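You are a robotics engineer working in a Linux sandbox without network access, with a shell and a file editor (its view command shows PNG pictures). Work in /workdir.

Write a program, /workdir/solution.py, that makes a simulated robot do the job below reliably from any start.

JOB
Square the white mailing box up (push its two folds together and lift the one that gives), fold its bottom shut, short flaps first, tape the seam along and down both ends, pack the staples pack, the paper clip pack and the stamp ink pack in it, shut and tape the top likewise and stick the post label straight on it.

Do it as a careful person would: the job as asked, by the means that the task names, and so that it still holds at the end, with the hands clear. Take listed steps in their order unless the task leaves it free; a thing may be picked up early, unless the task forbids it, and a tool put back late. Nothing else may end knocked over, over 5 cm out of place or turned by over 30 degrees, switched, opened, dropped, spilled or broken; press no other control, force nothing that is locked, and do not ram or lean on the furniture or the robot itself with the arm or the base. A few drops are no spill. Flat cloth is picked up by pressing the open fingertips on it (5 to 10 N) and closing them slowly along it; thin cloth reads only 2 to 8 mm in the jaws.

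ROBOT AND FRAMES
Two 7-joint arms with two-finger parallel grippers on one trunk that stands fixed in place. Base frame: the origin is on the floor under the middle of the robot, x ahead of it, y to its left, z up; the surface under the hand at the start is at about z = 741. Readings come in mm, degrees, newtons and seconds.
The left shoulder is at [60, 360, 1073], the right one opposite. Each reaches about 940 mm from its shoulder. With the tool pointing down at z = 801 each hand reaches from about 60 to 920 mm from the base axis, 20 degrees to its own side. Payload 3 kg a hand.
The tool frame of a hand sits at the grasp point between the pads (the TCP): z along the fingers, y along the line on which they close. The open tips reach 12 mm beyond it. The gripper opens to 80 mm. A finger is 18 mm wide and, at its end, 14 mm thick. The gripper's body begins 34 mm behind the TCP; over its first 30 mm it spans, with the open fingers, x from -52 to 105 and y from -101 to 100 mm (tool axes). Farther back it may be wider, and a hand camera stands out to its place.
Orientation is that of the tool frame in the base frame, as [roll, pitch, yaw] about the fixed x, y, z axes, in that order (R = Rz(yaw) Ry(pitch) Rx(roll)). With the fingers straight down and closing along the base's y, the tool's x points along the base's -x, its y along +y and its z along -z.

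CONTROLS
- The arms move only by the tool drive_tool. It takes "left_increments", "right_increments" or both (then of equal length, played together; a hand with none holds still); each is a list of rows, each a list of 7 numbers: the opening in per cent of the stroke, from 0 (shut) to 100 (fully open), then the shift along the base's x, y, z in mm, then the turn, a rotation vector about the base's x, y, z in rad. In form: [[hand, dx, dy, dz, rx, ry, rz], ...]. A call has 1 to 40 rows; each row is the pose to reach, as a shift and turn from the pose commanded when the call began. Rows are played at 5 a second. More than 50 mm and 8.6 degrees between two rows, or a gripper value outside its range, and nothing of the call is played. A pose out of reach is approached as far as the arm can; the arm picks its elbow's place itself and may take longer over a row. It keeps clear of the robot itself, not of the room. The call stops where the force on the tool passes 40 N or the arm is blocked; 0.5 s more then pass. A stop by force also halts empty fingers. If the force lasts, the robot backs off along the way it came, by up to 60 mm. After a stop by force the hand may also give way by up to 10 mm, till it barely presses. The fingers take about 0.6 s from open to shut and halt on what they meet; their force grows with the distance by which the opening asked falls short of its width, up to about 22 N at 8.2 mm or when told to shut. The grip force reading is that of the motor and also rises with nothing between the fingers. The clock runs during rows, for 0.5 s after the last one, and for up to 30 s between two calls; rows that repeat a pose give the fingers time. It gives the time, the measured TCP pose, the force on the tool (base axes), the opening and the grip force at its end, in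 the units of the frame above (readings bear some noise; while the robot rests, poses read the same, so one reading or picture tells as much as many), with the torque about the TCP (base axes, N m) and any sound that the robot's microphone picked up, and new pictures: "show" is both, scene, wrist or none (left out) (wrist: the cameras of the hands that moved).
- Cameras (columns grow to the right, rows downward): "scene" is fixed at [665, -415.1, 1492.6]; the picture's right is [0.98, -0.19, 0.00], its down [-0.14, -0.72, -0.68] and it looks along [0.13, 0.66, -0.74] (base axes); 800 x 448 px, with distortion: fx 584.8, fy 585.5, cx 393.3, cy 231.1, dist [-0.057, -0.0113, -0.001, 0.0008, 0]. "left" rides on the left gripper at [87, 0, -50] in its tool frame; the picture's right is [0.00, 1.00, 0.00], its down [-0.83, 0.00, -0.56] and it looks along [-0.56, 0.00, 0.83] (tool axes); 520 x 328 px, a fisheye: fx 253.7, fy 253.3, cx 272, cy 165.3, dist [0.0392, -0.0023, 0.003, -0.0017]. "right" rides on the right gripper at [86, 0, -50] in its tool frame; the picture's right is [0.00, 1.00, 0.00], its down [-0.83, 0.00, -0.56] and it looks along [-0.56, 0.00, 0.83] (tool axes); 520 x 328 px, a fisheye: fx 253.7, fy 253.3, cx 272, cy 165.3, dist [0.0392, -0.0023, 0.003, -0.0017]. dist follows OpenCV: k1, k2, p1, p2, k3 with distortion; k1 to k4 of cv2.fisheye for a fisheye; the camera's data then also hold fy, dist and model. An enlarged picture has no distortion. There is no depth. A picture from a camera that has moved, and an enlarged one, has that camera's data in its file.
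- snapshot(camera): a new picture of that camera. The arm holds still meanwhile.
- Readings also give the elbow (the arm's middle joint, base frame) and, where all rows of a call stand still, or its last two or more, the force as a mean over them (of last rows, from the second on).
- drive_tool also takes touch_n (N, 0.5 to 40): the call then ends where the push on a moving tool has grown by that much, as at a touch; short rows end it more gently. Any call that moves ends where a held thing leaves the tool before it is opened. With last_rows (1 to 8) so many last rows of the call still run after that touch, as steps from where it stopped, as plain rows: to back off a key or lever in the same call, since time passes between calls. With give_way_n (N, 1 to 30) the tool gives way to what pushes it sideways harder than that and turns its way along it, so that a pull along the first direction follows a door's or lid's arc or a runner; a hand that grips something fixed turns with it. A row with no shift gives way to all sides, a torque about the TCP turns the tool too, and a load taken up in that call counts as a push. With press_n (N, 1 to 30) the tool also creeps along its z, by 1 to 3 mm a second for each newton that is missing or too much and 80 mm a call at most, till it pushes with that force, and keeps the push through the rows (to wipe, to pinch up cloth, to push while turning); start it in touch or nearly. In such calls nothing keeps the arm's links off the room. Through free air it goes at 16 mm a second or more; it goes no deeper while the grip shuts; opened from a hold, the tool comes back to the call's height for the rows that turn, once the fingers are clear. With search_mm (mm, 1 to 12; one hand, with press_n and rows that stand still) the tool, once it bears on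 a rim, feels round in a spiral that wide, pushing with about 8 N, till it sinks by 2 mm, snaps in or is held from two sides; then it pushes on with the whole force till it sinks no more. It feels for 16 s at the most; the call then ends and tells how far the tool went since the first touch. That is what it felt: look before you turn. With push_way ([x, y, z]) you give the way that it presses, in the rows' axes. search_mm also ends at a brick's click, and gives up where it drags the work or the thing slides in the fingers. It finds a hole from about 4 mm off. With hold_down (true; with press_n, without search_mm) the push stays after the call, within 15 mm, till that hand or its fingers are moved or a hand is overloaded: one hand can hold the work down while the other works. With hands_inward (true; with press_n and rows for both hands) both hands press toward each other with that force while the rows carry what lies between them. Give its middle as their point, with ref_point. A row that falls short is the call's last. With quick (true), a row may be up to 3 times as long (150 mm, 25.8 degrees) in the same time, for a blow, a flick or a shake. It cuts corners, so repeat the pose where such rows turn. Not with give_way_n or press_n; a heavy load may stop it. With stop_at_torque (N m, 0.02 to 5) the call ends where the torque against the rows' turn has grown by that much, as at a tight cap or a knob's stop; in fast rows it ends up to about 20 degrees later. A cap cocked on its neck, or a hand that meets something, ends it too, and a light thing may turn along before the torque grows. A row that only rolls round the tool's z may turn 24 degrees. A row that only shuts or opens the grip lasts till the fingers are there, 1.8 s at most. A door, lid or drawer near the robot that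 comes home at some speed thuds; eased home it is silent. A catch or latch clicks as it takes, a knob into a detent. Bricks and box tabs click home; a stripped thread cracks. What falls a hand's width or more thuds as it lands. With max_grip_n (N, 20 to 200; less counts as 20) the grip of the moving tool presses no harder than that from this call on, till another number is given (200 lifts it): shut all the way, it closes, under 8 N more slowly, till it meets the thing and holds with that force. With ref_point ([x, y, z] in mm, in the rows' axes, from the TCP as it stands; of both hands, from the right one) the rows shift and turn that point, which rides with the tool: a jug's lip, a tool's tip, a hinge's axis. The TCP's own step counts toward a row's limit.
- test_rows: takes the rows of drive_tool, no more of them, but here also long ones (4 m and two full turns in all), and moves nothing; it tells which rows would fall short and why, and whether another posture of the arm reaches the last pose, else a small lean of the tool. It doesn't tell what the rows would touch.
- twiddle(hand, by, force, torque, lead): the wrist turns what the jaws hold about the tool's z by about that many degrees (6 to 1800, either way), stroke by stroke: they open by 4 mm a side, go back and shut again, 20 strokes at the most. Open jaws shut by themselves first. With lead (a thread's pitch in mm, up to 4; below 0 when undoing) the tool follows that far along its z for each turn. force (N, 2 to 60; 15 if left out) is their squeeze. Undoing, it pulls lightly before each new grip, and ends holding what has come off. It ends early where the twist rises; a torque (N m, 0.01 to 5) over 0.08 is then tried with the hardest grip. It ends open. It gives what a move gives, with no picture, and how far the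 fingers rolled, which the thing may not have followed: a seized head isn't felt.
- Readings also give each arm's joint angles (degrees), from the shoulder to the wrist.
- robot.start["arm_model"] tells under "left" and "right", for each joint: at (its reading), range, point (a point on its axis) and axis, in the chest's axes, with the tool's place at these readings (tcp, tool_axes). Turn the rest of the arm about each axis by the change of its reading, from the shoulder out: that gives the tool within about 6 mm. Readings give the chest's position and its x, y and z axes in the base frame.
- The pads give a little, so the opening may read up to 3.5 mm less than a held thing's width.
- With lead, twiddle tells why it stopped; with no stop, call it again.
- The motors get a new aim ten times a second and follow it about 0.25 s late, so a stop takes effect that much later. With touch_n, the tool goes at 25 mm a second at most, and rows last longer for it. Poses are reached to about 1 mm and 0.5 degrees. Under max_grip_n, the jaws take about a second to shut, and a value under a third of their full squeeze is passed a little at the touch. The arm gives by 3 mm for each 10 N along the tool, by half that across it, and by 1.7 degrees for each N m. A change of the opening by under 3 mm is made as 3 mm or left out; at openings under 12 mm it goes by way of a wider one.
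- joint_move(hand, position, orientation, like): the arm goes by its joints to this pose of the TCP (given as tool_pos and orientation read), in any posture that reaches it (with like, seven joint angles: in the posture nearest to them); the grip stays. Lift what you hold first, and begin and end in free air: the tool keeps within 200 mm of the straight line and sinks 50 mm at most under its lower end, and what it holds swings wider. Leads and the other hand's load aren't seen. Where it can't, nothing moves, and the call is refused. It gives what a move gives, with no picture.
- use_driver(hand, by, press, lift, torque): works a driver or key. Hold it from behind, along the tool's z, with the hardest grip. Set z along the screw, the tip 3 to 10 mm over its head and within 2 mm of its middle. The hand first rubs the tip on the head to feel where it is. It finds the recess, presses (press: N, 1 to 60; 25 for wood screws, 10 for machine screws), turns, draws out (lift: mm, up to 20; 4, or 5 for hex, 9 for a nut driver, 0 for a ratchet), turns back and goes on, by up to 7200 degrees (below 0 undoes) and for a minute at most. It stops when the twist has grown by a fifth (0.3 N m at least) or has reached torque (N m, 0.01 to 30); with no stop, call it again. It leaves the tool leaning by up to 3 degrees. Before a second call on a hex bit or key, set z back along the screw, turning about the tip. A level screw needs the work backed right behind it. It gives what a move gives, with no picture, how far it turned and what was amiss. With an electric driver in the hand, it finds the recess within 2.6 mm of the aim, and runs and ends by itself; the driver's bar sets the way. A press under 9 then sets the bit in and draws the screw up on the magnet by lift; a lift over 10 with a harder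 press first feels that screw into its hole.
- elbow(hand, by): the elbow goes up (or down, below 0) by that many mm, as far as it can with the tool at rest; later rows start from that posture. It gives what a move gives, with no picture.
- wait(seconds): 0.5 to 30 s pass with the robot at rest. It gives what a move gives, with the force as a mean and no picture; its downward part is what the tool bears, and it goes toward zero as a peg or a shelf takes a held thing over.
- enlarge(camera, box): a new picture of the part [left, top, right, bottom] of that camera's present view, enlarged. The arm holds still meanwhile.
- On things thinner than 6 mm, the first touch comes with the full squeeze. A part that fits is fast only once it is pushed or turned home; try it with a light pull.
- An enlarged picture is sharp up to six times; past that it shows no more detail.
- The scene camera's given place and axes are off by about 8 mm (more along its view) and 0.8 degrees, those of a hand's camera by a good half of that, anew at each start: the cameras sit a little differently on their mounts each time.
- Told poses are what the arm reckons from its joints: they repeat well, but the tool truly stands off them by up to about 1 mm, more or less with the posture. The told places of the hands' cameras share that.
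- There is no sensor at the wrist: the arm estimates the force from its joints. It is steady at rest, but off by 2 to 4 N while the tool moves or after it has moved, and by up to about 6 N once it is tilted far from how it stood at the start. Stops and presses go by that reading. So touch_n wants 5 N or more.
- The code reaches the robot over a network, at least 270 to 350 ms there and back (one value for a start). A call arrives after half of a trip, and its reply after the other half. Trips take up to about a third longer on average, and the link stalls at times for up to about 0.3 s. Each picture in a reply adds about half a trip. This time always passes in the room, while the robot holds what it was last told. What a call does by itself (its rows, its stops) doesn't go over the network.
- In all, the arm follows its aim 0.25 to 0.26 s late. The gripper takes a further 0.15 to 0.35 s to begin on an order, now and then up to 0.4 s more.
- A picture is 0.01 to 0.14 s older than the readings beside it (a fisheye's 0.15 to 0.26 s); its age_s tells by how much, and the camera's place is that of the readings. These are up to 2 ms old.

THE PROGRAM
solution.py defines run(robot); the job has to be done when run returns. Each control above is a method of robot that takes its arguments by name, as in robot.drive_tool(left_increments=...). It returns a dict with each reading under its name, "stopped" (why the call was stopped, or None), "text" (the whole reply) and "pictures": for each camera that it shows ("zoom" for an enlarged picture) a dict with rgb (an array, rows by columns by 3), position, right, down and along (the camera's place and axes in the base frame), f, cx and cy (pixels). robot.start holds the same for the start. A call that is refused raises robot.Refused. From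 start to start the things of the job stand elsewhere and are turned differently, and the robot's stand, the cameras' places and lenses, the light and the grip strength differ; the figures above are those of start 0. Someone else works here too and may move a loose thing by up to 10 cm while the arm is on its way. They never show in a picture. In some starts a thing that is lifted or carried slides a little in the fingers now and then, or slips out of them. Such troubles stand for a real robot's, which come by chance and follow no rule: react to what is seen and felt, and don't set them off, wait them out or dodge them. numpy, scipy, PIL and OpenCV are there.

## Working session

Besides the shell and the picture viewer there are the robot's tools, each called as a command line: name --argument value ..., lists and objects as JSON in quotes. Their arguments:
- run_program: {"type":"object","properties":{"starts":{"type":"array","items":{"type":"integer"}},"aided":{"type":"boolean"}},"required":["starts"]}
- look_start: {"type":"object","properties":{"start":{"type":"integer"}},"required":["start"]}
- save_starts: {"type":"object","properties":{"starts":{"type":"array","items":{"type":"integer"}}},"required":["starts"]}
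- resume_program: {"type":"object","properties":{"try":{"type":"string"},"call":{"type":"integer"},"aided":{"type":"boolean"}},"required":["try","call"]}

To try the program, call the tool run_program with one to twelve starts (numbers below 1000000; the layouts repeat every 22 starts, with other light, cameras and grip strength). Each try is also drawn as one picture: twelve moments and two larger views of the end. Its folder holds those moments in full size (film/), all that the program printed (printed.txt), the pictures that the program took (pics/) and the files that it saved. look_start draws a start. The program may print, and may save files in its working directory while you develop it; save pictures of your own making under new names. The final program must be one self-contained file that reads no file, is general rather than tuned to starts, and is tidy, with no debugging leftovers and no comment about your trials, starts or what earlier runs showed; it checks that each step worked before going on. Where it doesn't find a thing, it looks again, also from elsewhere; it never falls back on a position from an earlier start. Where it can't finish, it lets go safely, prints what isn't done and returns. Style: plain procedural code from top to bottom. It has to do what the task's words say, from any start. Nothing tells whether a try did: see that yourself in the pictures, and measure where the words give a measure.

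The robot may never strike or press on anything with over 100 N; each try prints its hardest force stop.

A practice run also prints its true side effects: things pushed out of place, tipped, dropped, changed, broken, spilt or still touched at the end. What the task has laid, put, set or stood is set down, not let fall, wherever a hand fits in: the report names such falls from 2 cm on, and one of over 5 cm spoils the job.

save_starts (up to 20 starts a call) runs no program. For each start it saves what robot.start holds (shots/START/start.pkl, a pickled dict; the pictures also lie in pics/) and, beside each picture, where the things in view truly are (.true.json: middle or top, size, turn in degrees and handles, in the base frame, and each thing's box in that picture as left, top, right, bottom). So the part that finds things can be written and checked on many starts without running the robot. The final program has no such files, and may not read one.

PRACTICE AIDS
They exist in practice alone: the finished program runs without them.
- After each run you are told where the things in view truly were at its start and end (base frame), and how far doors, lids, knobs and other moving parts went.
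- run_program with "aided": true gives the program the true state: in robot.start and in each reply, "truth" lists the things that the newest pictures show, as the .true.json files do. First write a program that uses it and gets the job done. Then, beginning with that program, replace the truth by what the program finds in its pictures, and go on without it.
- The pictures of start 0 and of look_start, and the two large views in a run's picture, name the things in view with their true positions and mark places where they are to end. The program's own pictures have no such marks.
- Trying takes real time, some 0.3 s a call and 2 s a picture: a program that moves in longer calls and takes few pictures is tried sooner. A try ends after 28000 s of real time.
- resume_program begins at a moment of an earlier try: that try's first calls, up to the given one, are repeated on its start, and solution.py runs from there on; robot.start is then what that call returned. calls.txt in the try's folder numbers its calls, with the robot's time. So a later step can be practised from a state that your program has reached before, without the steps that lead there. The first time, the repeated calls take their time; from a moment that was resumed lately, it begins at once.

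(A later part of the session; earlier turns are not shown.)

run_program --starts '[22,23,25,28,29,31,33,34,35,37,38,39]' --aided true

```text
start 22: the program ran to its end; ended at 1241 s after 643 calls; force stops 0; side effects: none; picture: runs/073_start22/film.png
truly, at the start (base frame, mm): staples pack middle [644.0, 546.0, 775.0], turned -72.0 degrees; white mailing box inside top [668.0, 244.0, 828.0], turned -83.0 degrees; paper clip pack middle [731.0, 568.0, 773.0], turned -82.0 degrees; stamp ink pack middle [711.0, 465.0, 776.0], turned 12.0 degrees; post label middle [859.0, -61.0, 825.0], turned -76.0 degrees; white mailing box back bottom flap middle [642.0, 90.0, 761.0], turned to 0.0 degrees (shut 90.0, open 0.0); white mailing box back wall middle [730.0, 100.0, 761.0], turned to 178.0 degrees (shut 90.0, open 0.0); white mailing box front bottom flap middle [624.0, 238.0, 751.0], turned to 0.0 degrees (shut 90.0, open 0.0); white mailing box back top flap middle [818.0, 111.0, 761.0], turned to 0.0 degrees (shut 90.0, open 0.0); white mailing box left bottom flap middle [624.0, 274.0, 758.0], turned to 0.0 degrees (shut 90.0, open 0.0); white mailing box left wall middle [708.0, 284.0, 758.0], turned to 2.0 degrees (shut 90.0, open 0.0); red tape gun middle [756.0, -190.0, 779.0], turned -78.0 degrees; label feeder middle [891.0, -53.0, 787.0], turned -76.0 degrees; white mailing box front top flap middle [800.0, 260.0, 751.0], turned to 0.0 degrees (shut 90.0, open 0.0); white mailing box left top flap middle [792.0, 294.0, 758.0], turned to 0.0 degrees (shut 90.0, open 0.0); order board middle [698.0, 518.0, 754.0], turned -76.0 degrees
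truly, at the end (base frame, mm): white mailing box middle [692.0, 83.0, 802.0], turned -126.0 degrees; paper clip pack middle [664.0, 99.0, 768.0], turned -126.0 degrees; stamp ink pack middle [711.0, 465.0, 776.0], turned 12.0 degrees; post label middle [859.0, -61.0, 825.0], turned -76.0 degrees; white mailing box right top flap middle [563.0, 36.0, 887.0], turned to 0.0 degrees (shut 90.0, open 0.0); white mailing box back top flap middle [537.0, 189.0, 870.0], turned to -63.4 degrees (shut 90.0, open 0.0); red tape gun middle [755.0, -189.0, 779.0], turned -78.0 degrees; white mailing box right wall middle [562.0, 36.0, 802.0], turned to 87.5 degrees (shut 90.0, open 0.0); white mailing box back wall middle [565.0, 169.0, 802.0], turned to 92.5 degrees (shut 90.0, open 0.0); white mailing box left top flap middle [694.0, 216.0, 887.0], turned to -0.0 degrees (shut 90.0, open 0.0); white mailing box front top flap middle [720.0, 63.0, 869.0], turned to -65.0 degrees (shut 90.0, open 0.0); order board middle [697.0, 518.0, 754.0], turned -76.0 degrees
truly, parts that move: white mailing box back bottom flap turns from 90 (shut) to 0 (open) degrees: 0 at the start, 0 to 90.4 on the way, 90.3 at the end; white mailing box back wall turns from 90 (shut) to 0 (open) degrees: 178 at the start, 45 to 178 on the way, 92.5 at the end; white mailing box front bottom flap turns from 90 (shut) to 0 (open) degrees: 0 at the start, 0 to 90.4 on the way, 90.2 at the end; white mailing box back top flap turns from 90 (shut) to 0 (open) degrees: 0 at the start, -108.1 to 1.7 on the way, -63.4 at the end; white mailing box left bottom flap turns from 90 (shut) to 0 (open) degrees: 0 at the start, 0 to 152.9 on the way, 90 at the end; white mailing box left wall turns from 90 (shut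) to 0 (open) degrees: 2 at the start, 2 to 135 on the way, 87.5 at the end; white mailing box front top flap turns from 90 (shut) to 0 (open) degrees: 0 at the start, -114.3 to 0.8 on the way, -65 at the end; white mailing box left top flap turns from 90 (shut) to 0 (open) degrees: 0 at the start, -0.3 to 0 on the way, -0 at the end
Could not tape the bottom: the tape gun has slipped out of the jaws.
  call 222
Could not pack the stamp ink pack: the stamp ink pack was not found as it should be.
  call 494
Could not pack the stamp ink pack: the stamp ink pack was not found as it should be.
  call 528
Could not pack the stamp ink pack: the stamp ink pack was not found as it should be.
  call 563
Could not pack the stamp ink pack: the stamp ink pack was not found as it should be.
  call 598
Could not pack the stamp ink pack: the stamp ink pack was not found as it should be.
  call 632
Not done: pack the stamp ink pack; fold the top's short flaps; turn it back for taping; fold the top's long flaps; tape the top; stick the label on; press the label down
end: step 14 calls 635 clock 1222 real 1155

start 23: the program ran to its end; ended at 1467 s after 734 calls; force stops 0; side effects: none; picture: runs/073_start23/film.png
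truly, at the start (base frame, mm): white mailing box middle [711.0, -156.0, 739.0], turned -77.0 degrees; staples pack middle [808.0, 140.0, 763.0], turned -96.0 degrees; white mailing box inside top [667.0, -166.0, 816.0], turned -77.0 degrees; paper clip pack middle [896.0, 124.0, 760.0], turned -106.0 degrees; stamp ink pack middle [835.0, 38.0, 763.0], turned -12.0 degrees; post label middle [700.0, -484.0, 813.0], turned -121.0 degrees; white mailing box back bottom flap middle [659.0, -322.0, 748.0], turned to 0.0 degrees (shut 90.0, open 0.0); white mailing box left bottom flap middle [620.0, -141.0, 746.0], turned to 0.0 degrees (shut 90.0, open 0.0); white mailing box right bottom flap middle [671.0, -355.0, 742.0], turned to -0.0 degrees (shut 90.0, open 0.0); white mailing box front bottom flap middle [624.0, -176.0, 739.0], turned to 0.0 degrees (shut 90.0, open 0.0); red tape gun middle [507.0, -531.0, 766.0], turned -101.0 degrees; white mailing box left wall middle [703.0, -122.0, 746.0], turned to 2.0 degrees (shut 90.0, open 0.0); order board middle [845.0, 93.0, 741.0], turned -100.0 degrees; white mailing box left top flap middle [785.0, -102.0, 746.0], turned to 0.0 degrees (shut 90.0, open 0.0); white mailing box back wall middle [745.0, -302.0, 748.0], turned to 178.0 degrees (shut 90.0, open 0.0); label feeder middle [728.0, -500.0, 775.0], turned -121.0 degrees
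truly, at the end (base frame, mm): white mailing box middle [629.0, -71.0, 790.0], turned -12.0 degrees; post label middle [622.0, -104.0, 842.0], turned -102.0 degrees; red tape gun middle [509.0, -529.0, 766.0], turned -101.0 degrees; white mailing box front top flap middle [621.0, -109.0, 840.0], turned to 90.4 degrees (shut 90.0, open 0.0); white mailing box back top flap middle [609.0, -185.0, 840.0], turned to 90.3 degrees (shut 90.0, open 0.0); white mailing box back wall middle [602.0, -223.0, 790.0], turned to 91.7 degrees (shut 90.0, open 0.0); white mailing box left top flap middle [543.0, -131.0, 834.0], turned to 93.4 degrees (shut 90.0, open 0.0); white mailing box left wall middle [506.0, -125.0, 790.0], turned to 88.3 degrees (shut 90.0, open 0.0)
truly, parts that move: white mailing box back bottom flap turns from 90 (shut) to 0 (open) degrees: 0 at the start, 0 to 90.5 on the way, 90 at the end; white mailing box left bottom flap turns from 90 (shut) to 0 (open) degrees: 0 at the start, 0 to 151.1 on the way, 89.7 at the end; white mailing box right bottom flap turns from 90 (shut) to 0 (open) degrees: -0 at the start, -0.2 to 154.9 on the way, 90.9 at the end; white mailing box front bottom flap turns from 90 (shut) to 0 (open) degrees: 0 at the start, -0.1 to 90.4 on the way, 90 at the end; white mailing box left wall turns from 90 (shut) to 0 (open) degrees: 2 at the start, 2 to 135 on the way, 88.3 at the end; white mailing box left top flap turns from 90 (shut) to 0 (open) degrees: 0 at the start, 0 to 154 on the way, 93.4 at the end; white mailing box back wall turns from 90 (shut) to 0 (open) degrees: 178 at the start, 45 to 178 on the way, 91.7 at the end; white mailing box back top flap turns from 90 (shut) to 0 (open) degrees: 0 at the start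, -111.1 to 90.5 on the way, 90.3 at the end
Could not press the label down: the label is not seen on the box.
  call 709
end: step 20 calls 729 clock 1456 real 1437

start 25: the program ran to its end; ended at 1445 s after 711 calls; force stops 0; side effects: none; picture: runs/073_start25/film.png
truly, at the start (base frame, mm): white mailing box middle [691.0, -114.0, 736.0], turned -101.0 degrees; staples pack middle [813.0, 150.0, 760.0], turned -97.0 degrees; white mailing box inside top [648.0, -105.0, 813.0], turned -101.0 degrees; paper clip pack middle [902.0, 133.0, 757.0], turned -107.0 degrees; stamp ink pack middle [839.0, 48.0, 760.0], turned -13.0 degrees; post label middle [753.0, -463.0, 809.0], turned -72.0 degrees; white mailing box back bottom flap middle [575.0, -243.0, 745.0], turned to 0.0 degrees (shut 90.0, open 0.0); white mailing box right bottom flap middle [572.0, -278.0, 738.0], turned to -0.0 degrees (shut 90.0, open 0.0); white mailing box back wall middle [662.0, -261.0, 745.0], turned to 178.0 degrees (shut 90.0, open 0.0); white mailing box right wall middle [655.0, -295.0, 738.0], turned to 2.0 degrees (shut 90.0, open 0.0); white mailing box front bottom flap middle [604.0, -96.0, 736.0], turned to 0.0 degrees (shut 90.0, open 0.0); white mailing box right top flap middle [738.0, -312.0, 738.0], turned to -0.0 degrees (shut 90.0, open 0.0); white mailing box back top flap middle [749.0, -278.0, 745.0], turned to 0.0 degrees (shut 90.0, open 0.0); white mailing box left bottom flap middle [615.0, -63.0, 742.0], turned to 0.0 degrees (shut 90.0, open 0.0); red tape gun middle [560.0, -535.0, 763.0], turned -86.0 degrees; white mailing box left wall middle [698.0, -79.0, 742.0], turned to 2.0 degrees (shut 90.0, open 0.0)
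truly, at the end (base frame, mm): white mailing box middle [640.0, -198.0, 787.0], turned 170.0 degrees; post label middle [655.0, -81.0, 839.0], turned -100.0 degrees; red tape gun middle [560.0, -536.0, 763.0], turned -86.0 degrees; white mailing box back top flap middle [653.0, -84.0, 837.0], turned to 90.4 degrees (shut 90.0, open 0.0); white mailing box back wall middle [660.0, -46.0, 786.0], turned to 92.5 degrees (shut 90.0, open 0.0); white mailing box front top flap middle [646.0, -161.0, 837.0], turned to 90.3 degrees (shut 90.0, open 0.0); white mailing box right top flap middle [577.0, -108.0, 831.0], turned to 93.5 degrees (shut 90.0, open 0.0); white mailing box right wall middle [540.0, -103.0, 787.0], turned to 87.5 degrees (shut 90.0, open 0.0)
truly, parts that move: white mailing box back bottom flap turns from 90 (shut) to 0 (open) degrees: 0 at the start, 0 to 90.4 on the way, 90 at the end; white mailing box right bottom flap turns from 90 (shut) to 0 (open) degrees: -0 at the start, -0.1 to 151.7 on the way, 89.8 at the end; white mailing box back wall turns from 90 (shut) to 0 (open) degrees: 178 at the start, 45 to 178 on the way, 92.5 at the end; white mailing box right wall turns from 90 (shut) to 0 (open) degrees: 2 at the start, 2 to 135 on the way, 87.5 at the end; white mailing box front bottom flap turns from 90 (shut) to 0 (open) degrees: 0 at the start, 0 to 90.4 on the way, 90 at the end; white mailing box right top flap turns from 90 (shut) to 0 (open) degrees: -0 at the start, -0 to 154.1 on the way, 93.5 at the end; white mailing box back top flap turns from 90 (shut) to 0 (open) degrees: 0 at the start, -105.8 to 90.4 on the way, 90.4 at the end; white mailing box left bottom flap turns from 90 (shut) to 0 (open) degrees: 0 at the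 start, 0 to 152.5 on the way, 89.7 at the end
Could not pack the paper clip pack: the paper clip pack has slipped out of the jaws.
  call 429
end: step 20 calls 707 clock 1436 real 1407

start 28: the program ran to its end; ended at 1494 s after 699 calls; force stops 0; side effects: none; picture: runs/073_start28/film.png
truly, at the start (base frame, mm): white mailing box middle [721.0, -79.0, 738.0], turned -112.0 degrees; staples pack middle [782.0, 246.0, 761.0], turned -89.0 degrees; white mailing box inside top [679.0, -63.0, 815.0], turned -112.0 degrees; paper clip pack middle [872.0, 242.0, 759.0], turned -99.0 degrees; stamp ink pack middle [822.0, 149.0, 762.0], turned -5.0 degrees; post label middle [811.0, -361.0, 811.0], turned -94.0 degrees; white mailing box right bottom flap middle [572.0, -218.0, 740.0], turned to -0.0 degrees (shut 90.0, open 0.0); white mailing box back bottom flap middle [582.0, -184.0, 746.0], turned to 0.0 degrees (shut 90.0, open 0.0); white mailing box left bottom flap middle [656.0, -15.0, 744.0], turned to 0.0 degrees (shut 90.0, open 0.0); order board middle [825.0, 204.0, 740.0], turned -93.0 degrees; white mailing box right wall middle [650.0, -251.0, 740.0], turned to 2.0 degrees (shut 90.0, open 0.0); white mailing box back wall middle [664.0, -218.0, 746.0], turned to 178.0 degrees (shut 90.0, open 0.0); white mailing box front bottom flap middle [639.0, -46.0, 738.0], turned to 0.0 degrees (shut 90.0, open 0.0); red tape gun middle [589.0, -454.0, 765.0], turned -92.0 degrees; white mailing box left wall middle [734.0, -47.0, 744.0], turned to 2.0 degrees (shut 90.0, open 0.0); white mailing box right top flap middle [729.0, -283.0, 740.0], turned to -0.0 degrees (shut 90.0, open 0.0)
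truly, at the end (base frame, mm): white mailing box middle [642.0, -106.0, 788.0], turned 168.0 degrees; post label middle [662.0, 10.0, 841.0], turned -102.0 degrees; red tape gun middle [589.0, -450.0, 765.0], turned -87.0 degrees; white mailing box right top flap middle [582.0, -13.0, 833.0], turned to 93.4 degrees (shut 90.0, open 0.0); white mailing box front top flap middle [649.0, -68.0, 838.0], turned to 90.3 degrees (shut 90.0, open 0.0); white mailing box back top flap middle [659.0, 9.0, 838.0], turned to 90.3 degrees (shut 90.0, open 0.0); white mailing box back wall middle [666.0, 46.0, 788.0], turned to 92.5 degrees (shut 90.0, open 0.0); white mailing box right wall middle [544.0, -7.0, 788.0], turned to 87.5 degrees (shut 90.0, open 0.0)
truly, parts that move: white mailing box right bottom flap turns from 90 (shut) to 0 (open) degrees: -0 at the start, -0.1 to 152.9 on the way, 90 at the end; white mailing box back bottom flap turns from 90 (shut) to 0 (open) degrees: 0 at the start, 0 to 90.4 on the way, 90 at the end; white mailing box left bottom flap turns from 90 (shut) to 0 (open) degrees: 0 at the start, 0 to 152.4 on the way, 89.7 at the end; white mailing box right wall turns from 90 (shut) to 0 (open) degrees: 2 at the start, 2 to 135 on the way, 87.5 at the end; white mailing box back wall turns from 90 (shut) to 0 (open) degrees: 178 at the start, 45 to 178 on the way, 92.5 at the end; white mailing box front bottom flap turns from 90 (shut) to 0 (open) degrees: 0 at the start, 0 to 90.4 on the way, 90 at the end; white mailing box left wall turns from 90 (shut) to 0 (open) degrees: 2 at the start, 2 to 135 on the way, 87.5 at the end; white mailing box right top flap turns from 90 (shut) to 0 (open) degrees: -0 at the start, -0 to 154 on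 the way, 93.4 at the end
end: step 20 calls 693 clock 1480 real 1388

start 29: the program ran to its end; ended at 1452 s after 696 calls; force stops 0; side effects: none; picture: runs/073_start29/film.png
truly, at the start (base frame, mm): white mailing box middle [693.0, -157.0, 741.0], turned -110.0 degrees; staples pack middle [829.0, 139.0, 764.0], turned -101.0 degrees; white mailing box inside top [651.0, -142.0, 817.0], turned -110.0 degrees; paper clip pack middle [916.0, 116.0, 762.0], turned -111.0 degrees; stamp ink pack middle [849.0, 36.0, 765.0], turned -17.0 degrees; post label middle [707.0, -487.0, 814.0], turned -133.0 degrees; white mailing box back bottom flap middle [557.0, -267.0, 750.0], turned to 0.0 degrees (shut 90.0, open 0.0); white mailing box back wall middle [641.0, -298.0, 750.0], turned to 178.0 degrees (shut 90.0, open 0.0); white mailing box back top flap middle [724.0, -329.0, 750.0], turned to 0.0 degrees (shut 90.0, open 0.0); white mailing box front bottom flap middle [610.0, -126.0, 741.0], turned to 0.0 degrees (shut 90.0, open 0.0); white mailing box left bottom flap middle [626.0, -95.0, 747.0], turned to 0.0 degrees (shut 90.0, open 0.0); white mailing box left wall middle [705.0, -124.0, 747.0], turned to 2.0 degrees (shut 90.0, open 0.0); label feeder middle [731.0, -510.0, 776.0], turned -133.0 degrees; red tape gun middle [518.0, -576.0, 768.0], turned -110.0 degrees; white mailing box front top flap middle [776.0, -188.0, 741.0], turned to 0.0 degrees (shut 90.0, open 0.0); white mailing box left top flap middle [785.0, -154.0, 747.0], turned to 0.0 degrees (shut 90.0, open 0.0)
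truly, at the end (base frame, mm): white mailing box middle [606.0, -224.0, 791.0], turned 167.0 degrees; post label middle [628.0, -107.0, 844.0], turned -103.0 degrees; red tape gun middle [518.0, -576.0, 768.0], turned -110.0 degrees; white mailing box back top flap middle [625.0, -110.0, 842.0], turned to 90.3 degrees (shut 90.0, open 0.0); white mailing box back wall middle [633.0, -73.0, 791.0], turned to 92.5 degrees (shut 90.0, open 0.0); white mailing box front top flap middle [614.0, -187.0, 842.0], turned to 90.3 degrees (shut 90.0, open 0.0); white mailing box right top flap middle [548.0, -131.0, 836.0], turned to 93.5 degrees (shut 90.0, open 0.0); white mailing box right wall middle [510.0, -124.0, 791.0], turned to 87.5 degrees (shut 90.0, open 0.0)
truly, parts that move: white mailing box back bottom flap turns from 90 (shut) to 0 (open) degrees: 0 at the start, 0 to 90.4 on the way, 90 at the end; white mailing box back wall turns from 90 (shut) to 0 (open) degrees: 178 at the start, 45 to 178 on the way, 92.5 at the end; white mailing box back top flap turns from 90 (shut) to 0 (open) degrees: 0 at the start, -105.8 to 90.4 on the way, 90.3 at the end; white mailing box front bottom flap turns from 90 (shut) to 0 (open) degrees: 0 at the start, 0 to 90.4 on the way, 90 at the end; white mailing box left bottom flap turns from 90 (shut) to 0 (open) degrees: 0 at the start, 0 to 151.8 on the way, 89.7 at the end; white mailing box left wall turns from 90 (shut) to 0 (open) degrees: 2 at the start, 2 to 135 on the way, 87.5 at the end; white mailing box front top flap turns from 90 (shut) to 0 (open) degrees: 0 at the start, -113.7 to 90.4 on the way, 90.3 at the end; white mailing box left top flap turns from 90 (shut) to 0 (open) degrees: 0 at the start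, 0 to 152.6 on the way, 92.5 at the end
refused it found no way there; nothing moved [24.6 60.   7.1 36.   1.6 77.6 38.4]
end: step 20 calls 692 clock 1443 real 1400

start 31: the program ran to its end; ended at 1421 s after 703 calls; force stops 0; side effects: none; picture: runs/073_start31/film.png
truly, at the start (base frame, mm): white mailing box middle [712.0, 3.0, 747.0], turned -101.0 degrees; staples pack middle [779.0, 320.0, 771.0], turned -85.0 degrees; white mailing box inside top [669.0, 11.0, 824.0], turned -101.0 degrees; paper clip pack middle [869.0, 321.0, 768.0], turned -95.0 degrees; stamp ink pack middle [826.0, 226.0, 771.0], turned -1.0 degrees; post label middle [850.0, -333.0, 820.0], turned -92.0 degrees; white mailing box back wall middle [684.0, -144.0, 756.0], turned to 178.0 degrees (shut 90.0, open 0.0); white mailing box right bottom flap middle [594.0, -163.0, 749.0], turned to -0.0 degrees (shut 90.0, open 0.0); white mailing box back bottom flap middle [597.0, -127.0, 756.0], turned to 0.0 degrees (shut 90.0, open 0.0); white mailing box back top flap middle [771.0, -161.0, 756.0], turned to 0.0 degrees (shut 90.0, open 0.0); red tape gun middle [636.0, -424.0, 774.0], turned -84.0 degrees; label feeder middle [883.0, -334.0, 783.0], turned -92.0 degrees; white mailing box left bottom flap middle [636.0, 54.0, 753.0], turned to 0.0 degrees (shut 90.0, open 0.0); white mailing box front bottom flap middle [625.0, 20.0, 747.0], turned to 0.0 degrees (shut 90.0, open 0.0); white mailing box front top flap middle [800.0, -14.0, 747.0], turned to 0.0 degrees (shut 90.0, open 0.0); white mailing box left wall middle [719.0, 37.0, 753.0], turned to 2.0 degrees (shut 90.0, open 0.0)
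truly, at the end (base frame, mm): white mailing box middle [647.0, -46.0, 798.0], turned 174.0 degrees; post label middle [652.0, 77.0, 851.0], turned -96.0 degrees; red tape gun middle [637.0, -416.0, 774.0], turned -84.0 degrees; white mailing box front top flap middle [651.0, -8.0, 848.0], turned to 90.3 degrees (shut 90.0, open 0.0); white mailing box right top flap middle [579.0, 40.0, 843.0], turned to 92.6 degrees (shut 90.0, open 0.0); white mailing box back top flap middle [653.0, 70.0, 848.0], turned to 90.3 degrees (shut 90.0, open 0.0); white mailing box back wall middle [657.0, 108.0, 797.0], turned to 92.5 degrees (shut 90.0, open 0.0); white mailing box right wall middle [541.0, 42.0, 798.0], turned to 87.5 degrees (shut 90.0, open 0.0)
truly, parts that move: white mailing box back wall turns from 90 (shut) to 0 (open) degrees: 178 at the start, 45 to 178 on the way, 92.5 at the end; white mailing box right bottom flap turns from 90 (shut) to 0 (open) degrees: -0 at the start, -0.1 to 153.3 on the way, 90 at the end; white mailing box back bottom flap turns from 90 (shut) to 0 (open) degrees: 0 at the start, 0 to 90.4 on the way, 90 at the end; white mailing box back top flap turns from 90 (shut) to 0 (open) degrees: 0 at the start, -107.1 to 90.4 on the way, 90.3 at the end; white mailing box left bottom flap turns from 90 (shut) to 0 (open) degrees: 0 at the start, 0 to 153.5 on the way, 90.2 at the end; white mailing box front bottom flap turns from 90 (shut) to 0 (open) degrees: 0 at the start, 0 to 90.4 on the way, 90 at the end; white mailing box front top flap turns from 90 (shut) to 0 (open) degrees: 0 at the start, -111.8 to 90.4 on the way, 90.3 at the end; white mailing box left wall turns from 90 (shut) to 0 (open) degrees: 2 at the start, 2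 to 135 on the way, 87.5 at the end
end: step 20 calls 699 clock 1413 real 1392

start 33: the program ran to its end; ended at 1522 s after 741 calls; force stops 0; side effects: none; picture: runs/073_start33/film.png
truly, at the start (base frame, mm): staples pack middle [831.0, 148.0, 762.0], turned -92.0 degrees; white mailing box inside top [685.0, -123.0, 816.0], turned -122.0 degrees; paper clip pack middle [921.0, 138.0, 759.0], turned -102.0 degrees; stamp ink pack middle [865.0, 48.0, 762.0], turned -8.0 degrees; post label middle [783.0, -465.0, 812.0], turned -83.0 degrees; white mailing box back bottom flap middle [568.0, -227.0, 747.0], turned to 0.0 degrees (shut 90.0, open 0.0); white mailing box right bottom flap middle [553.0, -258.0, 740.0], turned to -0.0 degrees (shut 90.0, open 0.0); white mailing box back wall middle [643.0, -274.0, 747.0], turned to 178.0 degrees (shut 90.0, open 0.0); white mailing box right wall middle [625.0, -304.0, 740.0], turned to 2.0 degrees (shut 90.0, open 0.0); white mailing box right top flap middle [697.0, -349.0, 740.0], turned to -0.0 degrees (shut 90.0, open 0.0); white mailing box back top flap middle [719.0, -321.0, 747.0], turned to 0.0 degrees (shut 90.0, open 0.0); white mailing box left bottom flap middle [670.0, -72.0, 745.0], turned to 0.0 degrees (shut 90.0, open 0.0); white mailing box front bottom flap middle [648.0, -100.0, 739.0], turned to 0.0 degrees (shut 90.0, open 0.0); red tape gun middle [613.0, -510.0, 765.0], turned -94.0 degrees; order board middle [872.0, 103.0, 740.0], turned -96.0 degrees; white mailing box left wall middle [742.0, -117.0, 745.0], turned to 2.0 degrees (shut 90.0, open 0.0)
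truly, at the end (base frame, mm): white mailing box middle [679.0, -173.0, 789.0], turned -177.0 degrees; post label middle [670.0, -56.0, 841.0], turned -87.0 degrees; red tape gun middle [617.0, -504.0, 765.0], turned -98.0 degrees; white mailing box right top flap middle [599.0, -98.0, 833.0], turned to 94.6 degrees (shut 90.0, open 0.0); white mailing box back wall middle [666.0, -20.0, 789.0], turned to 92.5 degrees (shut 90.0, open 0.0); white mailing box back top flap middle [667.0, -58.0, 839.0], turned to 90.4 degrees (shut 90.0, open 0.0); white mailing box right wall middle [561.0, -102.0, 789.0], turned to 87.5 degrees (shut 90.0, open 0.0); white mailing box front top flap middle [677.0, -135.0, 839.0], turned to 90.3 degrees (shut 90.0, open 0.0)
truly, parts that move: white mailing box back bottom flap turns from 90 (shut) to 0 (open) degrees: 0 at the start, 0 to 90.4 on the way, 90 at the end; white mailing box right bottom flap turns from 90 (shut) to 0 (open) degrees: -0 at the start, -0.3 to 154.1 on the way, 89.9 at the end; white mailing box back wall turns from 90 (shut) to 0 (open) degrees: 178 at the start, 45 to 178 on the way, 92.5 at the end; white mailing box right wall turns from 90 (shut) to 0 (open) degrees: 2 at the start, 2 to 135 on the way, 87.5 at the end; white mailing box right top flap turns from 90 (shut) to 0 (open) degrees: -0 at the start, -0 to 155.9 on the way, 94.6 at the end; white mailing box back top flap turns from 90 (shut) to 0 (open) degrees: 0 at the start, -105.4 to 90.4 on the way, 90.4 at the end; white mailing box left bottom flap turns from 90 (shut) to 0 (open) degrees: 0 at the start, 0 to 152.1 on the way, 89.7 at the end; white mailing box front bottom flap turns from 90 (shut) to 0 (open) degrees: 0 at the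 start, 0 to 90.4 on the way, 90 at the end
Could not press the label down: the label is not seen on the box.
  call 717
end: step 20 calls 737 clock 1513 real 1447

start 34: the program ran to its end; ended at 1460 s after 689 calls; force stops 0; side effects: none; picture: runs/073_start34/film.png
truly, at the start (base frame, mm): white mailing box middle [730.0, 11.0, 732.0], turned -87.0 degrees; staples pack middle [768.0, 323.0, 756.0], turned -83.0 degrees; white mailing box inside top [685.0, 9.0, 809.0], turned -87.0 degrees; paper clip pack middle [858.0, 327.0, 753.0], turned -93.0 degrees; stamp ink pack middle [818.0, 230.0, 756.0], turned 1.0 degrees; post label middle [856.0, -315.0, 805.0], turned -91.0 degrees; red tape gun middle [665.0, -378.0, 759.0], turned -70.0 degrees; white mailing box back bottom flap middle [650.0, -144.0, 741.0], turned to 0.0 degrees (shut 90.0, open 0.0); white mailing box back wall middle [738.0, -139.0, 741.0], turned to 178.0 degrees (shut 90.0, open 0.0); order board middle [815.0, 285.0, 734.0], turned -87.0 degrees; white mailing box back top flap middle [827.0, -134.0, 741.0], turned to 0.0 degrees (shut 90.0, open 0.0); label feeder middle [889.0, -316.0, 768.0], turned -91.0 degrees; white mailing box left bottom flap middle [643.0, 41.0, 739.0], turned to 0.0 degrees (shut 90.0, open 0.0); white mailing box front bottom flap middle [641.0, 6.0, 732.0], turned to 0.0 degrees (shut 90.0, open 0.0); white mailing box left wall middle [728.0, 46.0, 739.0], turned to 2.0 degrees (shut 90.0, open 0.0); white mailing box left top flap middle [813.0, 51.0, 739.0], turned to 0.0 degrees (shut 90.0, open 0.0)
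truly, at the end (base frame, mm): white mailing box middle [665.0, -46.0, 783.0], turned 174.0 degrees; post label middle [674.0, 73.0, 835.0], turned -96.0 degrees; red tape gun middle [665.0, -378.0, 759.0], turned -71.0 degrees; white mailing box right top flap middle [597.0, 40.0, 828.0], turned to 92.9 degrees (shut 90.0, open 0.0); white mailing box front top flap middle [669.0, -8.0, 833.0], turned to 90.3 degrees (shut 90.0, open 0.0); white mailing box back top flap middle [671.0, 70.0, 833.0], turned to 90.3 degrees (shut 90.0, open 0.0); white mailing box back wall middle [675.0, 107.0, 783.0], turned to 92.5 degrees (shut 90.0, open 0.0); white mailing box right wall middle [559.0, 43.0, 783.0], turned to 87.5 degrees (shut 90.0, open 0.0)
truly, parts that move: white mailing box back bottom flap turns from 90 (shut) to 0 (open) degrees: 0 at the start, -0.2 to 90.4 on the way, 90 at the end; white mailing box back wall turns from 90 (shut) to 0 (open) degrees: 178 at the start, 45 to 178 on the way, 92.5 at the end; white mailing box back top flap turns from 90 (shut) to 0 (open) degrees: 0 at the start, -106.2 to 90.4 on the way, 90.3 at the end; white mailing box left bottom flap turns from 90 (shut) to 0 (open) degrees: 0 at the start, 0 to 152.6 on the way, 89.8 at the end; white mailing box front bottom flap turns from 90 (shut) to 0 (open) degrees: 0 at the start, 0 to 90.4 on the way, 90 at the end; white mailing box left wall turns from 90 (shut) to 0 (open) degrees: 2 at the start, 2 to 135 on the way, 87.5 at the end; white mailing box left top flap turns from 90 (shut) to 0 (open) degrees: 0 at the start, 0 to 152.5 on the way, 92.4 at the end; white mailing box front top flap turns from 90 (shut) to 0 (open) degrees: 0 at the start, -113.4 to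 90.4 on the way, 90.3 at the end
end: step 20 calls 684 clock 1446 real 1401

start 35: the program ran to its end; ended at 976 s after 500 calls; force stops 0; side effects: none; picture: runs/073_start35/film.png
truly, at the start (base frame, mm): white mailing box middle [724.0, -136.0, 746.0], turned -86.0 degrees; staples pack middle [827.0, 139.0, 770.0], turned -98.0 degrees; white mailing box inside top [679.0, -139.0, 823.0], turned -86.0 degrees; paper clip pack middle [915.0, 119.0, 767.0], turned -108.0 degrees; stamp ink pack middle [850.0, 36.0, 770.0], turned -14.0 degrees; post label middle [765.0, -531.0, 819.0], turned -98.0 degrees; white mailing box back bottom flap middle [646.0, -291.0, 755.0], turned to 0.2 degrees (shut 90.0, open 0.0); red tape gun middle [604.0, -532.0, 773.0], turned -111.0 degrees; white mailing box back wall middle [734.0, -285.0, 755.0], turned to 178.0 degrees (shut 90.0, open 0.0); white mailing box left bottom flap middle [636.0, -107.0, 753.0], turned to 0.0 degrees (shut 90.0, open 0.0); white mailing box front bottom flap middle [635.0, -142.0, 746.0], turned to 0.0 degrees (shut 90.0, open 0.0); order board middle [862.0, 90.0, 748.0], turned -102.0 degrees; white mailing box left wall middle [721.0, -101.0, 753.0], turned to 2.0 degrees (shut 90.0, open 0.0)
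truly, at the end (base frame, mm): white mailing box middle [713.0, -168.0, 797.0], turned -128.0 degrees; staples pack middle [632.0, -111.0, 766.0], turned -38.0 degrees; white mailing box inside top [653.0, -121.0, 752.0], turned -128.0 degrees; paper clip pack middle [685.0, -151.0, 763.0], turned -129.0 degrees; stamp ink pack middle [850.0, 36.0, 770.0], turned -14.0 degrees; post label middle [765.0, -531.0, 819.0], turned -98.0 degrees; white mailing box right top flap middle [582.0, -212.0, 882.0], turned to 0.0 degrees (shut 90.0, open 0.0); red tape gun middle [559.0, -510.0, 773.0], turned -87.0 degrees; white mailing box back top flap middle [562.0, -58.0, 865.0], turned to -61.9 degrees (shut 90.0, open 0.0); white mailing box right wall middle [582.0, -211.0, 797.0], turned to 87.5 degrees (shut 90.0, open 0.0); white mailing box left top flap middle [719.0, -35.0, 882.0], turned to -0.0 degrees (shut 90.0, open 0.0); white mailing box back wall middle [588.0, -79.0, 797.0], turned to 92.5 degrees (shut 90.0, open 0.0); white mailing box left wall middle [719.0, -35.0, 797.0], turned to 87.5 degrees (shut 90.0, open 0.0)
truly, parts that move: white mailing box back bottom flap turns from 90 (shut) to 0 (open) degrees: 0.2 at the start, -0.1 to 90.4 on the way, 90.3 at the end; white mailing box back wall turns from 90 (shut) to 0 (open) degrees: 178 at the start, 45 to 178 on the way, 92.5 at the end; white mailing box left bottom flap turns from 90 (shut) to 0 (open) degrees: 0 at the start, 0 to 152.4 on the way, 89.9 at the end; white mailing box front bottom flap turns from 90 (shut) to 0 (open) degrees: 0 at the start, 0 to 90.4 on the way, 90.2 at the end; white mailing box left wall turns from 90 (shut) to 0 (open) degrees: 2 at the start, 2 to 135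 on the way, 87.5 at the end; white mailing box back top flap turns from 90 (shut) to 0 (open) degrees: 0 at the start, -105.6 to 1.7 on the way, -61.9 at the end; white mailing box front top flap turns from 90 (shut) to 0 (open) degrees: 0 at the start, -106.1 to 1.2 on the way, -63.4 at the end; white mailing box left top flap turns from 90 (shut) to 0 (open) degrees: 0 at the start, 0 to 0.6 on the way, -0 at the end
Could not pack the stamp ink pack: the left arm cannot reach its work.
  call 463
Could not pack the stamp ink pack: no clear way for the left arm.
  call 472
Could not pack the stamp ink pack: no clear way for the left arm.
  call 479
Could not pack the stamp ink pack: no clear way for the left arm.
  call 486
Could not pack the stamp ink pack: no clear way for the left arm.
  call 493
Not done: pack the stamp ink pack; fold the top's short flaps; turn it back for taping; fold the top's long flaps; tape the top; stick the label on; press the label down
end: step 14 calls 496 clock 964 real 940

start 37: the program ran to its end; ended at 1006 s after 518 calls; force stops 1, the hardest at 40 N; side effects: none; picture: runs/073_start37/film.png
truly, at the start (base frame, mm): white mailing box middle [701.0, -101.0, 733.0], turned -70.0 degrees; staples pack middle [796.0, 181.0, 757.0], turned -96.0 degrees; white mailing box inside top [659.0, -117.0, 810.0], turned -70.0 degrees; paper clip pack middle [885.0, 165.0, 754.0], turned -106.0 degrees; stamp ink pack middle [824.0, 79.0, 757.0], turned -12.0 degrees; post label middle [748.0, -431.0, 806.0], turned -119.0 degrees; white mailing box front bottom flap middle [617.0, -132.0, 733.0], turned to 0.0 degrees (shut 90.0, open 0.0); white mailing box left bottom flap middle [609.0, -98.0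, 740.0], turned to 0.0 degrees (shut 90.0, open 0.0); white mailing box back bottom flap middle [669.0, -273.0, 742.0], turned to 0.0 degrees (shut 90.0, open 0.0); order board middle [834.0, 134.0, 735.0], turned -100.0 degrees; white mailing box left wall middle [689.0, -68.0, 740.0], turned to 2.0 degrees (shut 90.0, open 0.0); white mailing box left top flap middle [768.0, -39.0, 740.0], turned to 0.0 degrees (shut 90.0, open 0.0); white mailing box back wall middle [753.0, -242.0, 742.0], turned to 178.0 degrees (shut 90.0, open 0.0)
truly, at the end (base frame, mm): white mailing box middle [561.0, -86.0, 784.0], turned 62.0 degrees; staples pack middle [612.0, -112.0, 753.0], turned 152.0 degrees; white mailing box inside top [629.0, -122.0, 739.0], turned 62.0 degrees; paper clip pack middle [668.0, -140.0, 750.0], turned -117.0 degrees; stamp ink pack middle [828.0, 82.0, 757.0], turned -13.0 degrees; post label middle [748.0, -431.0, 806.0], turned -119.0 degrees; white mailing box left top flap middle [579.0, -218.0, 869.0], turned to 1.2 degrees (shut 90.0, open 0.0); red tape gun middle [570.0, -533.0, 760.0], turned -104.0 degrees; white mailing box right top flap middle [682.0, -20.0, 869.0], turned to -0.1 degrees (shut 90.0, open 0.0); white mailing box front top flap middle [531.0, -71.0, 852.0], turned to -62.4 degrees (shut 90.0, open 0.0); white mailing box left wall middle [579.0, -219.0, 784.0], turned to 87.9 degrees (shut 90.0, open 0.0); white mailing box right wall middle [682.0, -20.0, 784.0], turned to 87.9 degrees (shut 90.0, open 0.0); white mailing box left bottom flap middle [595.0, -184.0, 737.0], turned to 90.0 degrees (shut 90.0, open 0.0)
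truly, parts that move: white mailing box front bottom flap turns from 90 (shut) to 0 (open) degrees: 0 at the start, 0 to 90.4 on the way, 90.3 at the end; white mailing box left bottom flap turns from 90 (shut) to 0 (open) degrees: 0 at the start, 0 to 153 on the way, 90 at the end; white mailing box back bottom flap turns from 90 (shut) to 0 (open) degrees: 0 at the start, 0 to 90.4 on the way, 90.3 at the end; white mailing box left wall turns from 90 (shut) to 0 (open) degrees: 2 at the start, 2 to 135 on the way, 87.9 at the end; white mailing box left top flap turns from 90 (shut) to 0 (open) degrees: 0 at the start, 0 to 4.9 on the way, 1.2 at the end; white mailing box back wall turns from 90 (shut) to 0 (open) degrees: 178 at the start, 45 to 178 on the way, 92.1 at the end; white mailing box back top flap turns from 90 (shut) to 0 (open) degrees: 0 at the start, -108.6 to 0.6 on the way, -63.8 at the end; white mailing box front top flap turns from 90 (shut) to 0 (open) degrees: 0 at the start, -106.2 to 1 on the way, -62.4 at the end
Could not square it up: stopped in row 34 (right hand): the force on the tool passed its limit at 40 N (the readings are from after the stop); the commanded pose is now the measured one.
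  call 106
Could not pack the stamp ink pack: the left arm cannot reach its work.
  call 480
Could not pack the stamp ink pack: no clear way for the left arm.
  call 489
Could not pack the stamp ink pack: no clear way for the left arm.
  call 496
Could not pack the stamp ink pack: no clear way for the left arm.
  call 503
Could not pack the stamp ink pack: no clear way for the left arm.
  call 510
Not done: pack the stamp ink pack; fold the top's short flaps; turn it back for taping; fold the top's long flaps; tape the top; stick the label on; press the label down
end: step 14 calls 513 clock 993 real 965

start 38: the program ran to its end; ended at 1394 s after 687 calls; force stops 0; side effects: none; picture: runs/073_start38/film.png
truly, at the start (base frame, mm): white mailing box middle [690.0, 194.0, 737.0], turned -92.0 degrees; staples pack middle [685.0, 530.0, 761.0], turned -70.0 degrees; white mailing box inside top [646.0, 195.0, 814.0], turned -92.0 degrees; paper clip pack middle [772.0, 555.0, 758.0], turned -80.0 degrees; stamp ink pack middle [755.0, 451.0, 761.0], turned 14.0 degrees; post label middle [904.0, -104.0, 811.0], turned -93.0 degrees; white mailing box back bottom flap middle [596.0, 47.0, 746.0], turned to 0.0 degrees (shut 90.0, open 0.0); white mailing box right bottom flap middle [598.0, 12.0, 740.0], turned to -0.0 degrees (shut 90.0, open 0.0); order board middle [740.0, 504.0, 739.0], turned -74.0 degrees; white mailing box left bottom flap middle [607.0, 232.0, 744.0], turned to 0.0 degrees (shut 90.0, open 0.0); white mailing box front bottom flap middle [601.0, 197.0, 737.0], turned to 0.0 degrees (shut 90.0, open 0.0); white mailing box left wall middle [692.0, 229.0, 744.0], turned to 2.0 degrees (shut 90.0, open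 0.0); white mailing box right wall middle [683.0, 8.0, 740.0], turned to 2.0 degrees (shut 90.0, open 0.0); white mailing box back wall middle [685.0, 44.0, 746.0], turned to 178.0 degrees (shut 90.0, open 0.0)
truly, at the end (base frame, mm): white mailing box middle [638.0, 168.0, 788.0], turned -3.0 degrees; post label middle [639.0, 133.0, 840.0], turned -92.0 degrees; red tape gun middle [721.0, -217.0, 764.0], turned -75.0 degrees; white mailing box left top flap middle [565.0, 96.0, 833.0], turned to 91.8 degrees (shut 90.0, open 0.0); white mailing box back top flap middle [640.0, 53.0, 838.0], turned to 90.3 degrees (shut 90.0, open 0.0); white mailing box back wall middle [638.0, 15.0, 788.0], turned to 92.5 degrees (shut 90.0, open 0.0); white mailing box front top flap middle [637.0, 130.0, 838.0], turned to 90.3 degrees (shut 90.0, open 0.0); white mailing box left wall middle [526.0, 96.0, 788.0], turned to 87.5 degrees (shut 90.0, open 0.0)
truly, parts that move: white mailing box back bottom flap turns from 90 (shut) to 0 (open) degrees: 0 at the start, 0 to 90.4 on the way, 90 at the end; white mailing box right bottom flap turns from 90 (shut) to 0 (open) degrees: -0 at the start, -0.2 to 152.7 on the way, 89.8 at the end; white mailing box left bottom flap turns from 90 (shut) to 0 (open) degrees: 0 at the start, 0 to 153.9 on the way, 90.3 at the end; white mailing box front bottom flap turns from 90 (shut) to 0 (open) degrees: 0 at the start, 0 to 90.4 on the way, 90 at the end; white mailing box left wall turns from 90 (shut) to 0 (open) degrees: 2 at the start, 2 to 135 on the way, 87.5 at the end; white mailing box right wall turns from 90 (shut) to 0 (open) degrees: 2 at the start, 2 to 135 on the way, 87.5 at the end; white mailing box back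 wall turns from 90 (shut) to 0 (open) degrees: 178 at the start, 45 to 178 on the way, 92.5 at the end; white mailing box back top flap turns from 90 (shut) to 0 (open) degrees: 0 at the start, -107.1 to 90.4 on the way, 90.3 at the end
end: step 20 calls 683 clock 1386 real 1367

start 39: the program ran to its end; ended at 1544 s after 771 calls; force stops 0; side effects: none; picture: runs/073_start39/film.png
truly, at the start (base frame, mm): staples pack middle [804.0, 197.0, 756.0], turned -87.0 degrees; white mailing box inside top [685.0, -125.0, 810.0], turned -100.0 degrees; paper clip pack middle [894.0, 196.0, 754.0], turned -97.0 degrees; stamp ink pack middle [848.0, 102.0, 757.0], turned -3.0 degrees; post label middle [760.0, -489.0, 806.0], turned -105.0 degrees; white mailing box back bottom flap middle [615.0, -264.0, 741.0], turned to 0.1 degrees (shut 90.0, open 0.0); white mailing box right bottom flap middle [612.0, -299.0, 735.0], turned to -0.0 degrees (shut 90.0, open 0.0); white mailing box front bottom flap middle [642.0, -117.0, 733.0], turned to 0.0 degrees (shut 90.0, open 0.0); white mailing box back wall middle [702.0, -280.0, 741.0], turned to 178.0 degrees (shut 90.0, open 0.0); white mailing box right wall middle [696.0, -315.0, 735.0], turned to 2.0 degrees (shut 90.0, open 0.0); white mailing box left bottom flap middle [652.0, -83.0, 739.0], turned to 0.0 degrees (shut 90.0, open 0.0); white mailing box left wall middle [735.0, -98.0, 739.0], turned to 2.0 degrees (shut 90.0, open 0.0); white mailing box back top flap middle [790.0, -296.0, 741.0], turned to 0.0 degrees (shut 90.0, open 0.0); red tape gun middle [607.0, -505.0, 760.0], turned -89.0 degrees; white mailing box right top flap middle [780.0, -330.0, 735.0], turned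 to -0.0 degrees (shut 90.0, open 0.0); white mailing box front top flap middle [816.0, -148.0, 733.0], turned to 0.0 degrees (shut 90.0, open 0.0)
truly, at the end (base frame, mm): white mailing box middle [636.0, -17.0, 783.0], turned 3.0 degrees; post label middle [638.0, -50.0, 835.0], turned -87.0 degrees; red tape gun middle [607.0, -499.0, 760.0], turned -87.0 degrees; white mailing box front top flap middle [638.0, -55.0, 833.0], turned to 90.3 degrees (shut 90.0, open 0.0); white mailing box left top flap middle [569.0, -95.0, 827.0], turned to 93.6 degrees (shut 90.0, open 0.0); white mailing box back top flap middle [648.0, -132.0, 834.0], turned to 90.3 degrees (shut 90.0, open 0.0); white mailing box left wall middle [531.0, -99.0, 783.0], turned to 87.5 degrees (shut 90.0, open 0.0); white mailing box back wall middle [649.0, -170.0, 783.0], turned to 92.5 degrees (shut 90.0, open 0.0)
truly, parts that move: white mailing box back bottom flap turns from 90 (shut) to 0 (open) degrees: 0.1 at the start, 0.1 to 90.4 on the way, 90 at the end; white mailing box right bottom flap turns from 90 (shut) to 0 (open) degrees: -0 at the start, -0.1 to 153.8 on the way, 90.2 at the end; white mailing box front bottom flap turns from 90 (shut) to 0 (open) degrees: 0 at the start, 0 to 90.4 on the way, 90.1 at the end; white mailing box back wall turns from 90 (shut) to 0 (open) degrees: 178 at the start, 45 to 178 on the way, 92.5 at the end; white mailing box right wall turns from 90 (shut) to 0 (open) degrees: 2 at the start, 2 to 135 on the way, 87.5 at the end; white mailing box left bottom flap turns from 90 (shut) to 0 (open) degrees: 0 at the start, 0 to 152.2 on the way, 89.7 at the end; white mailing box left wall turns from 90 (shut) to 0 (open) degrees: 2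 at the start, 2 to 135 on the way, 87.5 at the end; white mailing box back top flap turns from 90 (shut) to 0 (open) degrees: 0 at the start, -108.2 to 90.4 on the way, 90.3 at the end
Could not press the label down: the label is not seen on the box.
  call 684
Could not press the label down: the label is not seen on the box.
  call 704
Could not press the label down: the label is not seen on the box.
  call 724
Could not press the label down: the label is not seen on the box.
  call 744
Could not press the label down: the label is not seen on the box.
  call 764
Not done: press the label down
end: step 20 calls 767 clock 1534 real 1490
```

```bash
cd /workdir && cp -r p p_073
for s in 22 35 37; do echo == $s; awk '/== 14/{f=1} f' runs/073_start$s/log.txt | grep -v "~~\|\^\^" | head -32 | cut -c1-190; done
```

```text
== 22
475  == 14 pack the stamp ink pack call 475 clock 994 real 968 cpu 124
475  travel left [  0.9  61.9  64.8  67.8 -54.1  80.2  24.5] room 37
479 !!   locate stamp ink pack rec 59 0.28 moved [ -4.7 -21.  -21.9] err [ -93.6 -596.7   -8.5   68.1]
480 !!   all stamp ink pack rec 60 0.38 moved [-10.6   1.9  -4. ] err [-116.5 -602.5   -8.5   86. ]
480  travel right [ 11.5 -11.1   1.4 131.4   0.3  59.7  12.7] room 43
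481  travel left [ -0.1  49.6  63.3  76.2 -43.8  79.8  47.2] room 49
484 !!   locate stamp ink pack rec 61 0.29 moved [ -4.  -18.5  -3.7] err [ -96.1 -595.9   -8.5   86.3]
485 !!   all stamp ink pack rec 62 0.44 moved [8.9 0.9 5.7] err [-115.5 -583.    -8.5  -84.3]
485  travel left [ -0.4  57.9  60.3  70.8 -49.1  77.2  12.7] room 41
488 !!   locate stamp ink pack rec 63 0.37 moved [  4.7 -18.   -5.6] err [ -98.  -576.5   -8.5  -89.9]
489 !!   all stamp ink pack rec 64 0.36 moved [18.8  1.3  2.3] err [-118.6 -564.4   -8.5  -82.1]
489  travel right [ 11.5 -11.1   1.4 131.4   0.3  59.7  12.7] room 43
490  travel left [  2.7  63.3  72.5  67.4 -58.7  85.7  65.5] room 36
493 !!   locate stamp ink pack rec 65 0.41 moved [11.1 -0.7 -4.8] err [-115.9 -571.9   -8.5  -89.1]
494 !!   all stamp ink pack rec 66 0.43 moved [-10.4   1.9  -8.3] err [-116.3 -593.5   -8.5   87.4]
494    File "solution.py", line 1936, in carry_out
    step(*arguments)
  File "solution.py", line 1698, in stow
    pick_pack(name)
  File "solution.py", line 1638, in pick_pack
    find_pack(name)
  File "solution.py", line 1625, in find_pack
    return look_at(name, ["left"])
  File "solution.py", line 1139, in look_at
    raise Trouble("the %s was not found as it should be" % name)
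<run_path>.Trouble: the stamp ink pack was not found as it should be

494  at call 494 L [ 616.1 -130.6 1000.1] F[ 0.5 -0.2 -1.1] w79.0 R [ 529.4 -251.8 1070.1] F[ 0.5 -0.6  0.6] w79.9 taken
497  babof=90 fbof=90 lbof=90 rbof=90 batf=-63 ftf=-65 baw=92 lw=88 rw=88
498  travel left [ 15.6 -13.   -2.6 132.3   2.2  57.6 -38.8] room 42
498  route left free 51 ends 51
502  travel right [ 19.4  10.9  13.4 103.9   0.1  62.5 -40.7] room 70
== 35
462  == 14 pack the stamp ink pack call 462 clock 930 real 890 cpu 91
462  travel right [ -8.5 -36.7  -3.2 154.   -2.2  62.7 -10.1] room 20
463  travel left [ 77.7  72.9 -32.4  40.5 -12.4  50.9 -31.3] room 13
463    File "solution.py", line 1936, in carry_out
    step(*arguments)
  File "solution.py", line 1698, in stow
    pick_pack(name)
  File "solution.py", line 1638, in pick_pack
    find_pack(name)
  File "solution.py", line 1625, in find_pack
    return look_at(name, ["left"])
  File "solution.py", line 1133, in look_at
    view(hand, middle, heading(middle - 360 * SIDE[hand] * Y) + swing * SIDE[hand], 300 + farther, 56)
  File "solution.py", line 1117, in view
    travel(hand, [poses[np.argmax(np.minimum(room, 8))]], other_idle)
  File "solution.py", line 394, in travel
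    check(room >= -3 and clearance(hand, goal, [])[0] >= -12, "the %s arm cannot reach its work" % hand)
  File "solution.py", line 35, in check
    raise Trouble(complaint)
<run_path>.Trouble: the left arm cannot reach its work

463  at call 463 L [ 679.  -145.9  978.8] F[ 0.  -0.4 -0.8] w79.0 R [ 396.9 -431.  1065.3] F[-0.1 -0.2 -0.5] w79.9 
466  fbof=90 lbof=90 rbof=90 batf=-62 ftf=-63 baw=92 lw=88 rw=88
466  travel left [ 13.6  14.3  19.1 100.4  -2.3  63.  -39.7] room 36
468  travel right [ 13.6  -9.1  -1.1 128.7   2.8  57.3 -40.2] room 45
472    locate box rec 54 0.67 moved [-0.2 -0.8  0.1] err [-0.3  0.6  1.4 -0.2] [ 87. -63.  -0. -63.   0.] [-0.  0. -0. -1.  0.]
472  travel left [ 77.7  72.9 -32.4  40.5 -12.4  50.9 -31.3] room 13
472 !! route left free -22 ends 74
472  tion.py", line 1936, in carry_out
    step(*arguments)
  File "solution.py", line 1698, in stow
    pick_pack(name)
== 37
479  == 14 pack the stamp ink pack call 479 clock 959 real 918 cpu 94
479  travel right [ -5.7 -36.1  -6.1 155.7  -4.1  60.3  -8.6] room 18
480  travel left [ 67.5  62.   -0.4  54.2 -50.9  51.1 -15.9] room 27
480    File "solution.py", line 1936, in carry_out
    step(*arguments)
  File "solution.py", line 1698, in stow
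    pick_pack(name)
  File "solution.py", line 1638, in pick_pack
    find_pack(name)
  File "solution.py", line 1625, in find_pack
    return look_at(name, ["left"])
  File "solution.py", line 1133, in look_at
    view(hand, middle, heading(middle - 360 * SIDE[hand] * Y) + swing * SIDE[hand], 300 + farther, 56)
  File "solution.py", line 1117, in view
    travel(hand, [poses[np.argmax(np.minimum(room, 8))]], other_idle)
  File "solution.py", line 394, in travel
    check(room >= -3 and clearance(hand, goal, [])[0] >= -12, "the %s arm cannot reach its work" % hand)
  File "solution.py", line 35, in check
    raise Trouble(complaint)
<run_path>.Trouble: the left arm cannot reach its work

480  at call 480 L [ 662.3 -136.5  961.7] F[1.  0.8 0.2] w79.0 R [ 395.6 -432.4 1050.8] F[ 0.9 -0.2 -1. ] w79.9 
483  babof=90 lbof=90 rbof=90 batf=-64 ftf=-62 baw=92 lw=88 rw=88
483  travel left [ 28.8  11.1   3.  106.    2.4  59.9 -42.2] room 39
485  travel right [ 15.  -11.3  -1.6 133.3   2.6  54.8 -39.3] room 41
489    locate box rec 57 0.71 moved [-0.3  0.3  0.1] err [-0.6 -0.2  0.3  0.2] [ 88. -63.  -1. -63.   1.] [-0.  1. -1. -1. -0.]
489  travel left [ 67.5  62.   -0.4  54.2 -50.9  51.1 -15.9] room 27
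489 !! route left free -3 ends 71
489  tion.py", line 1936, in carry_out
    step(*arguments)
  File "solution.py", line 1698, in stow
    pick_pack(name)
```

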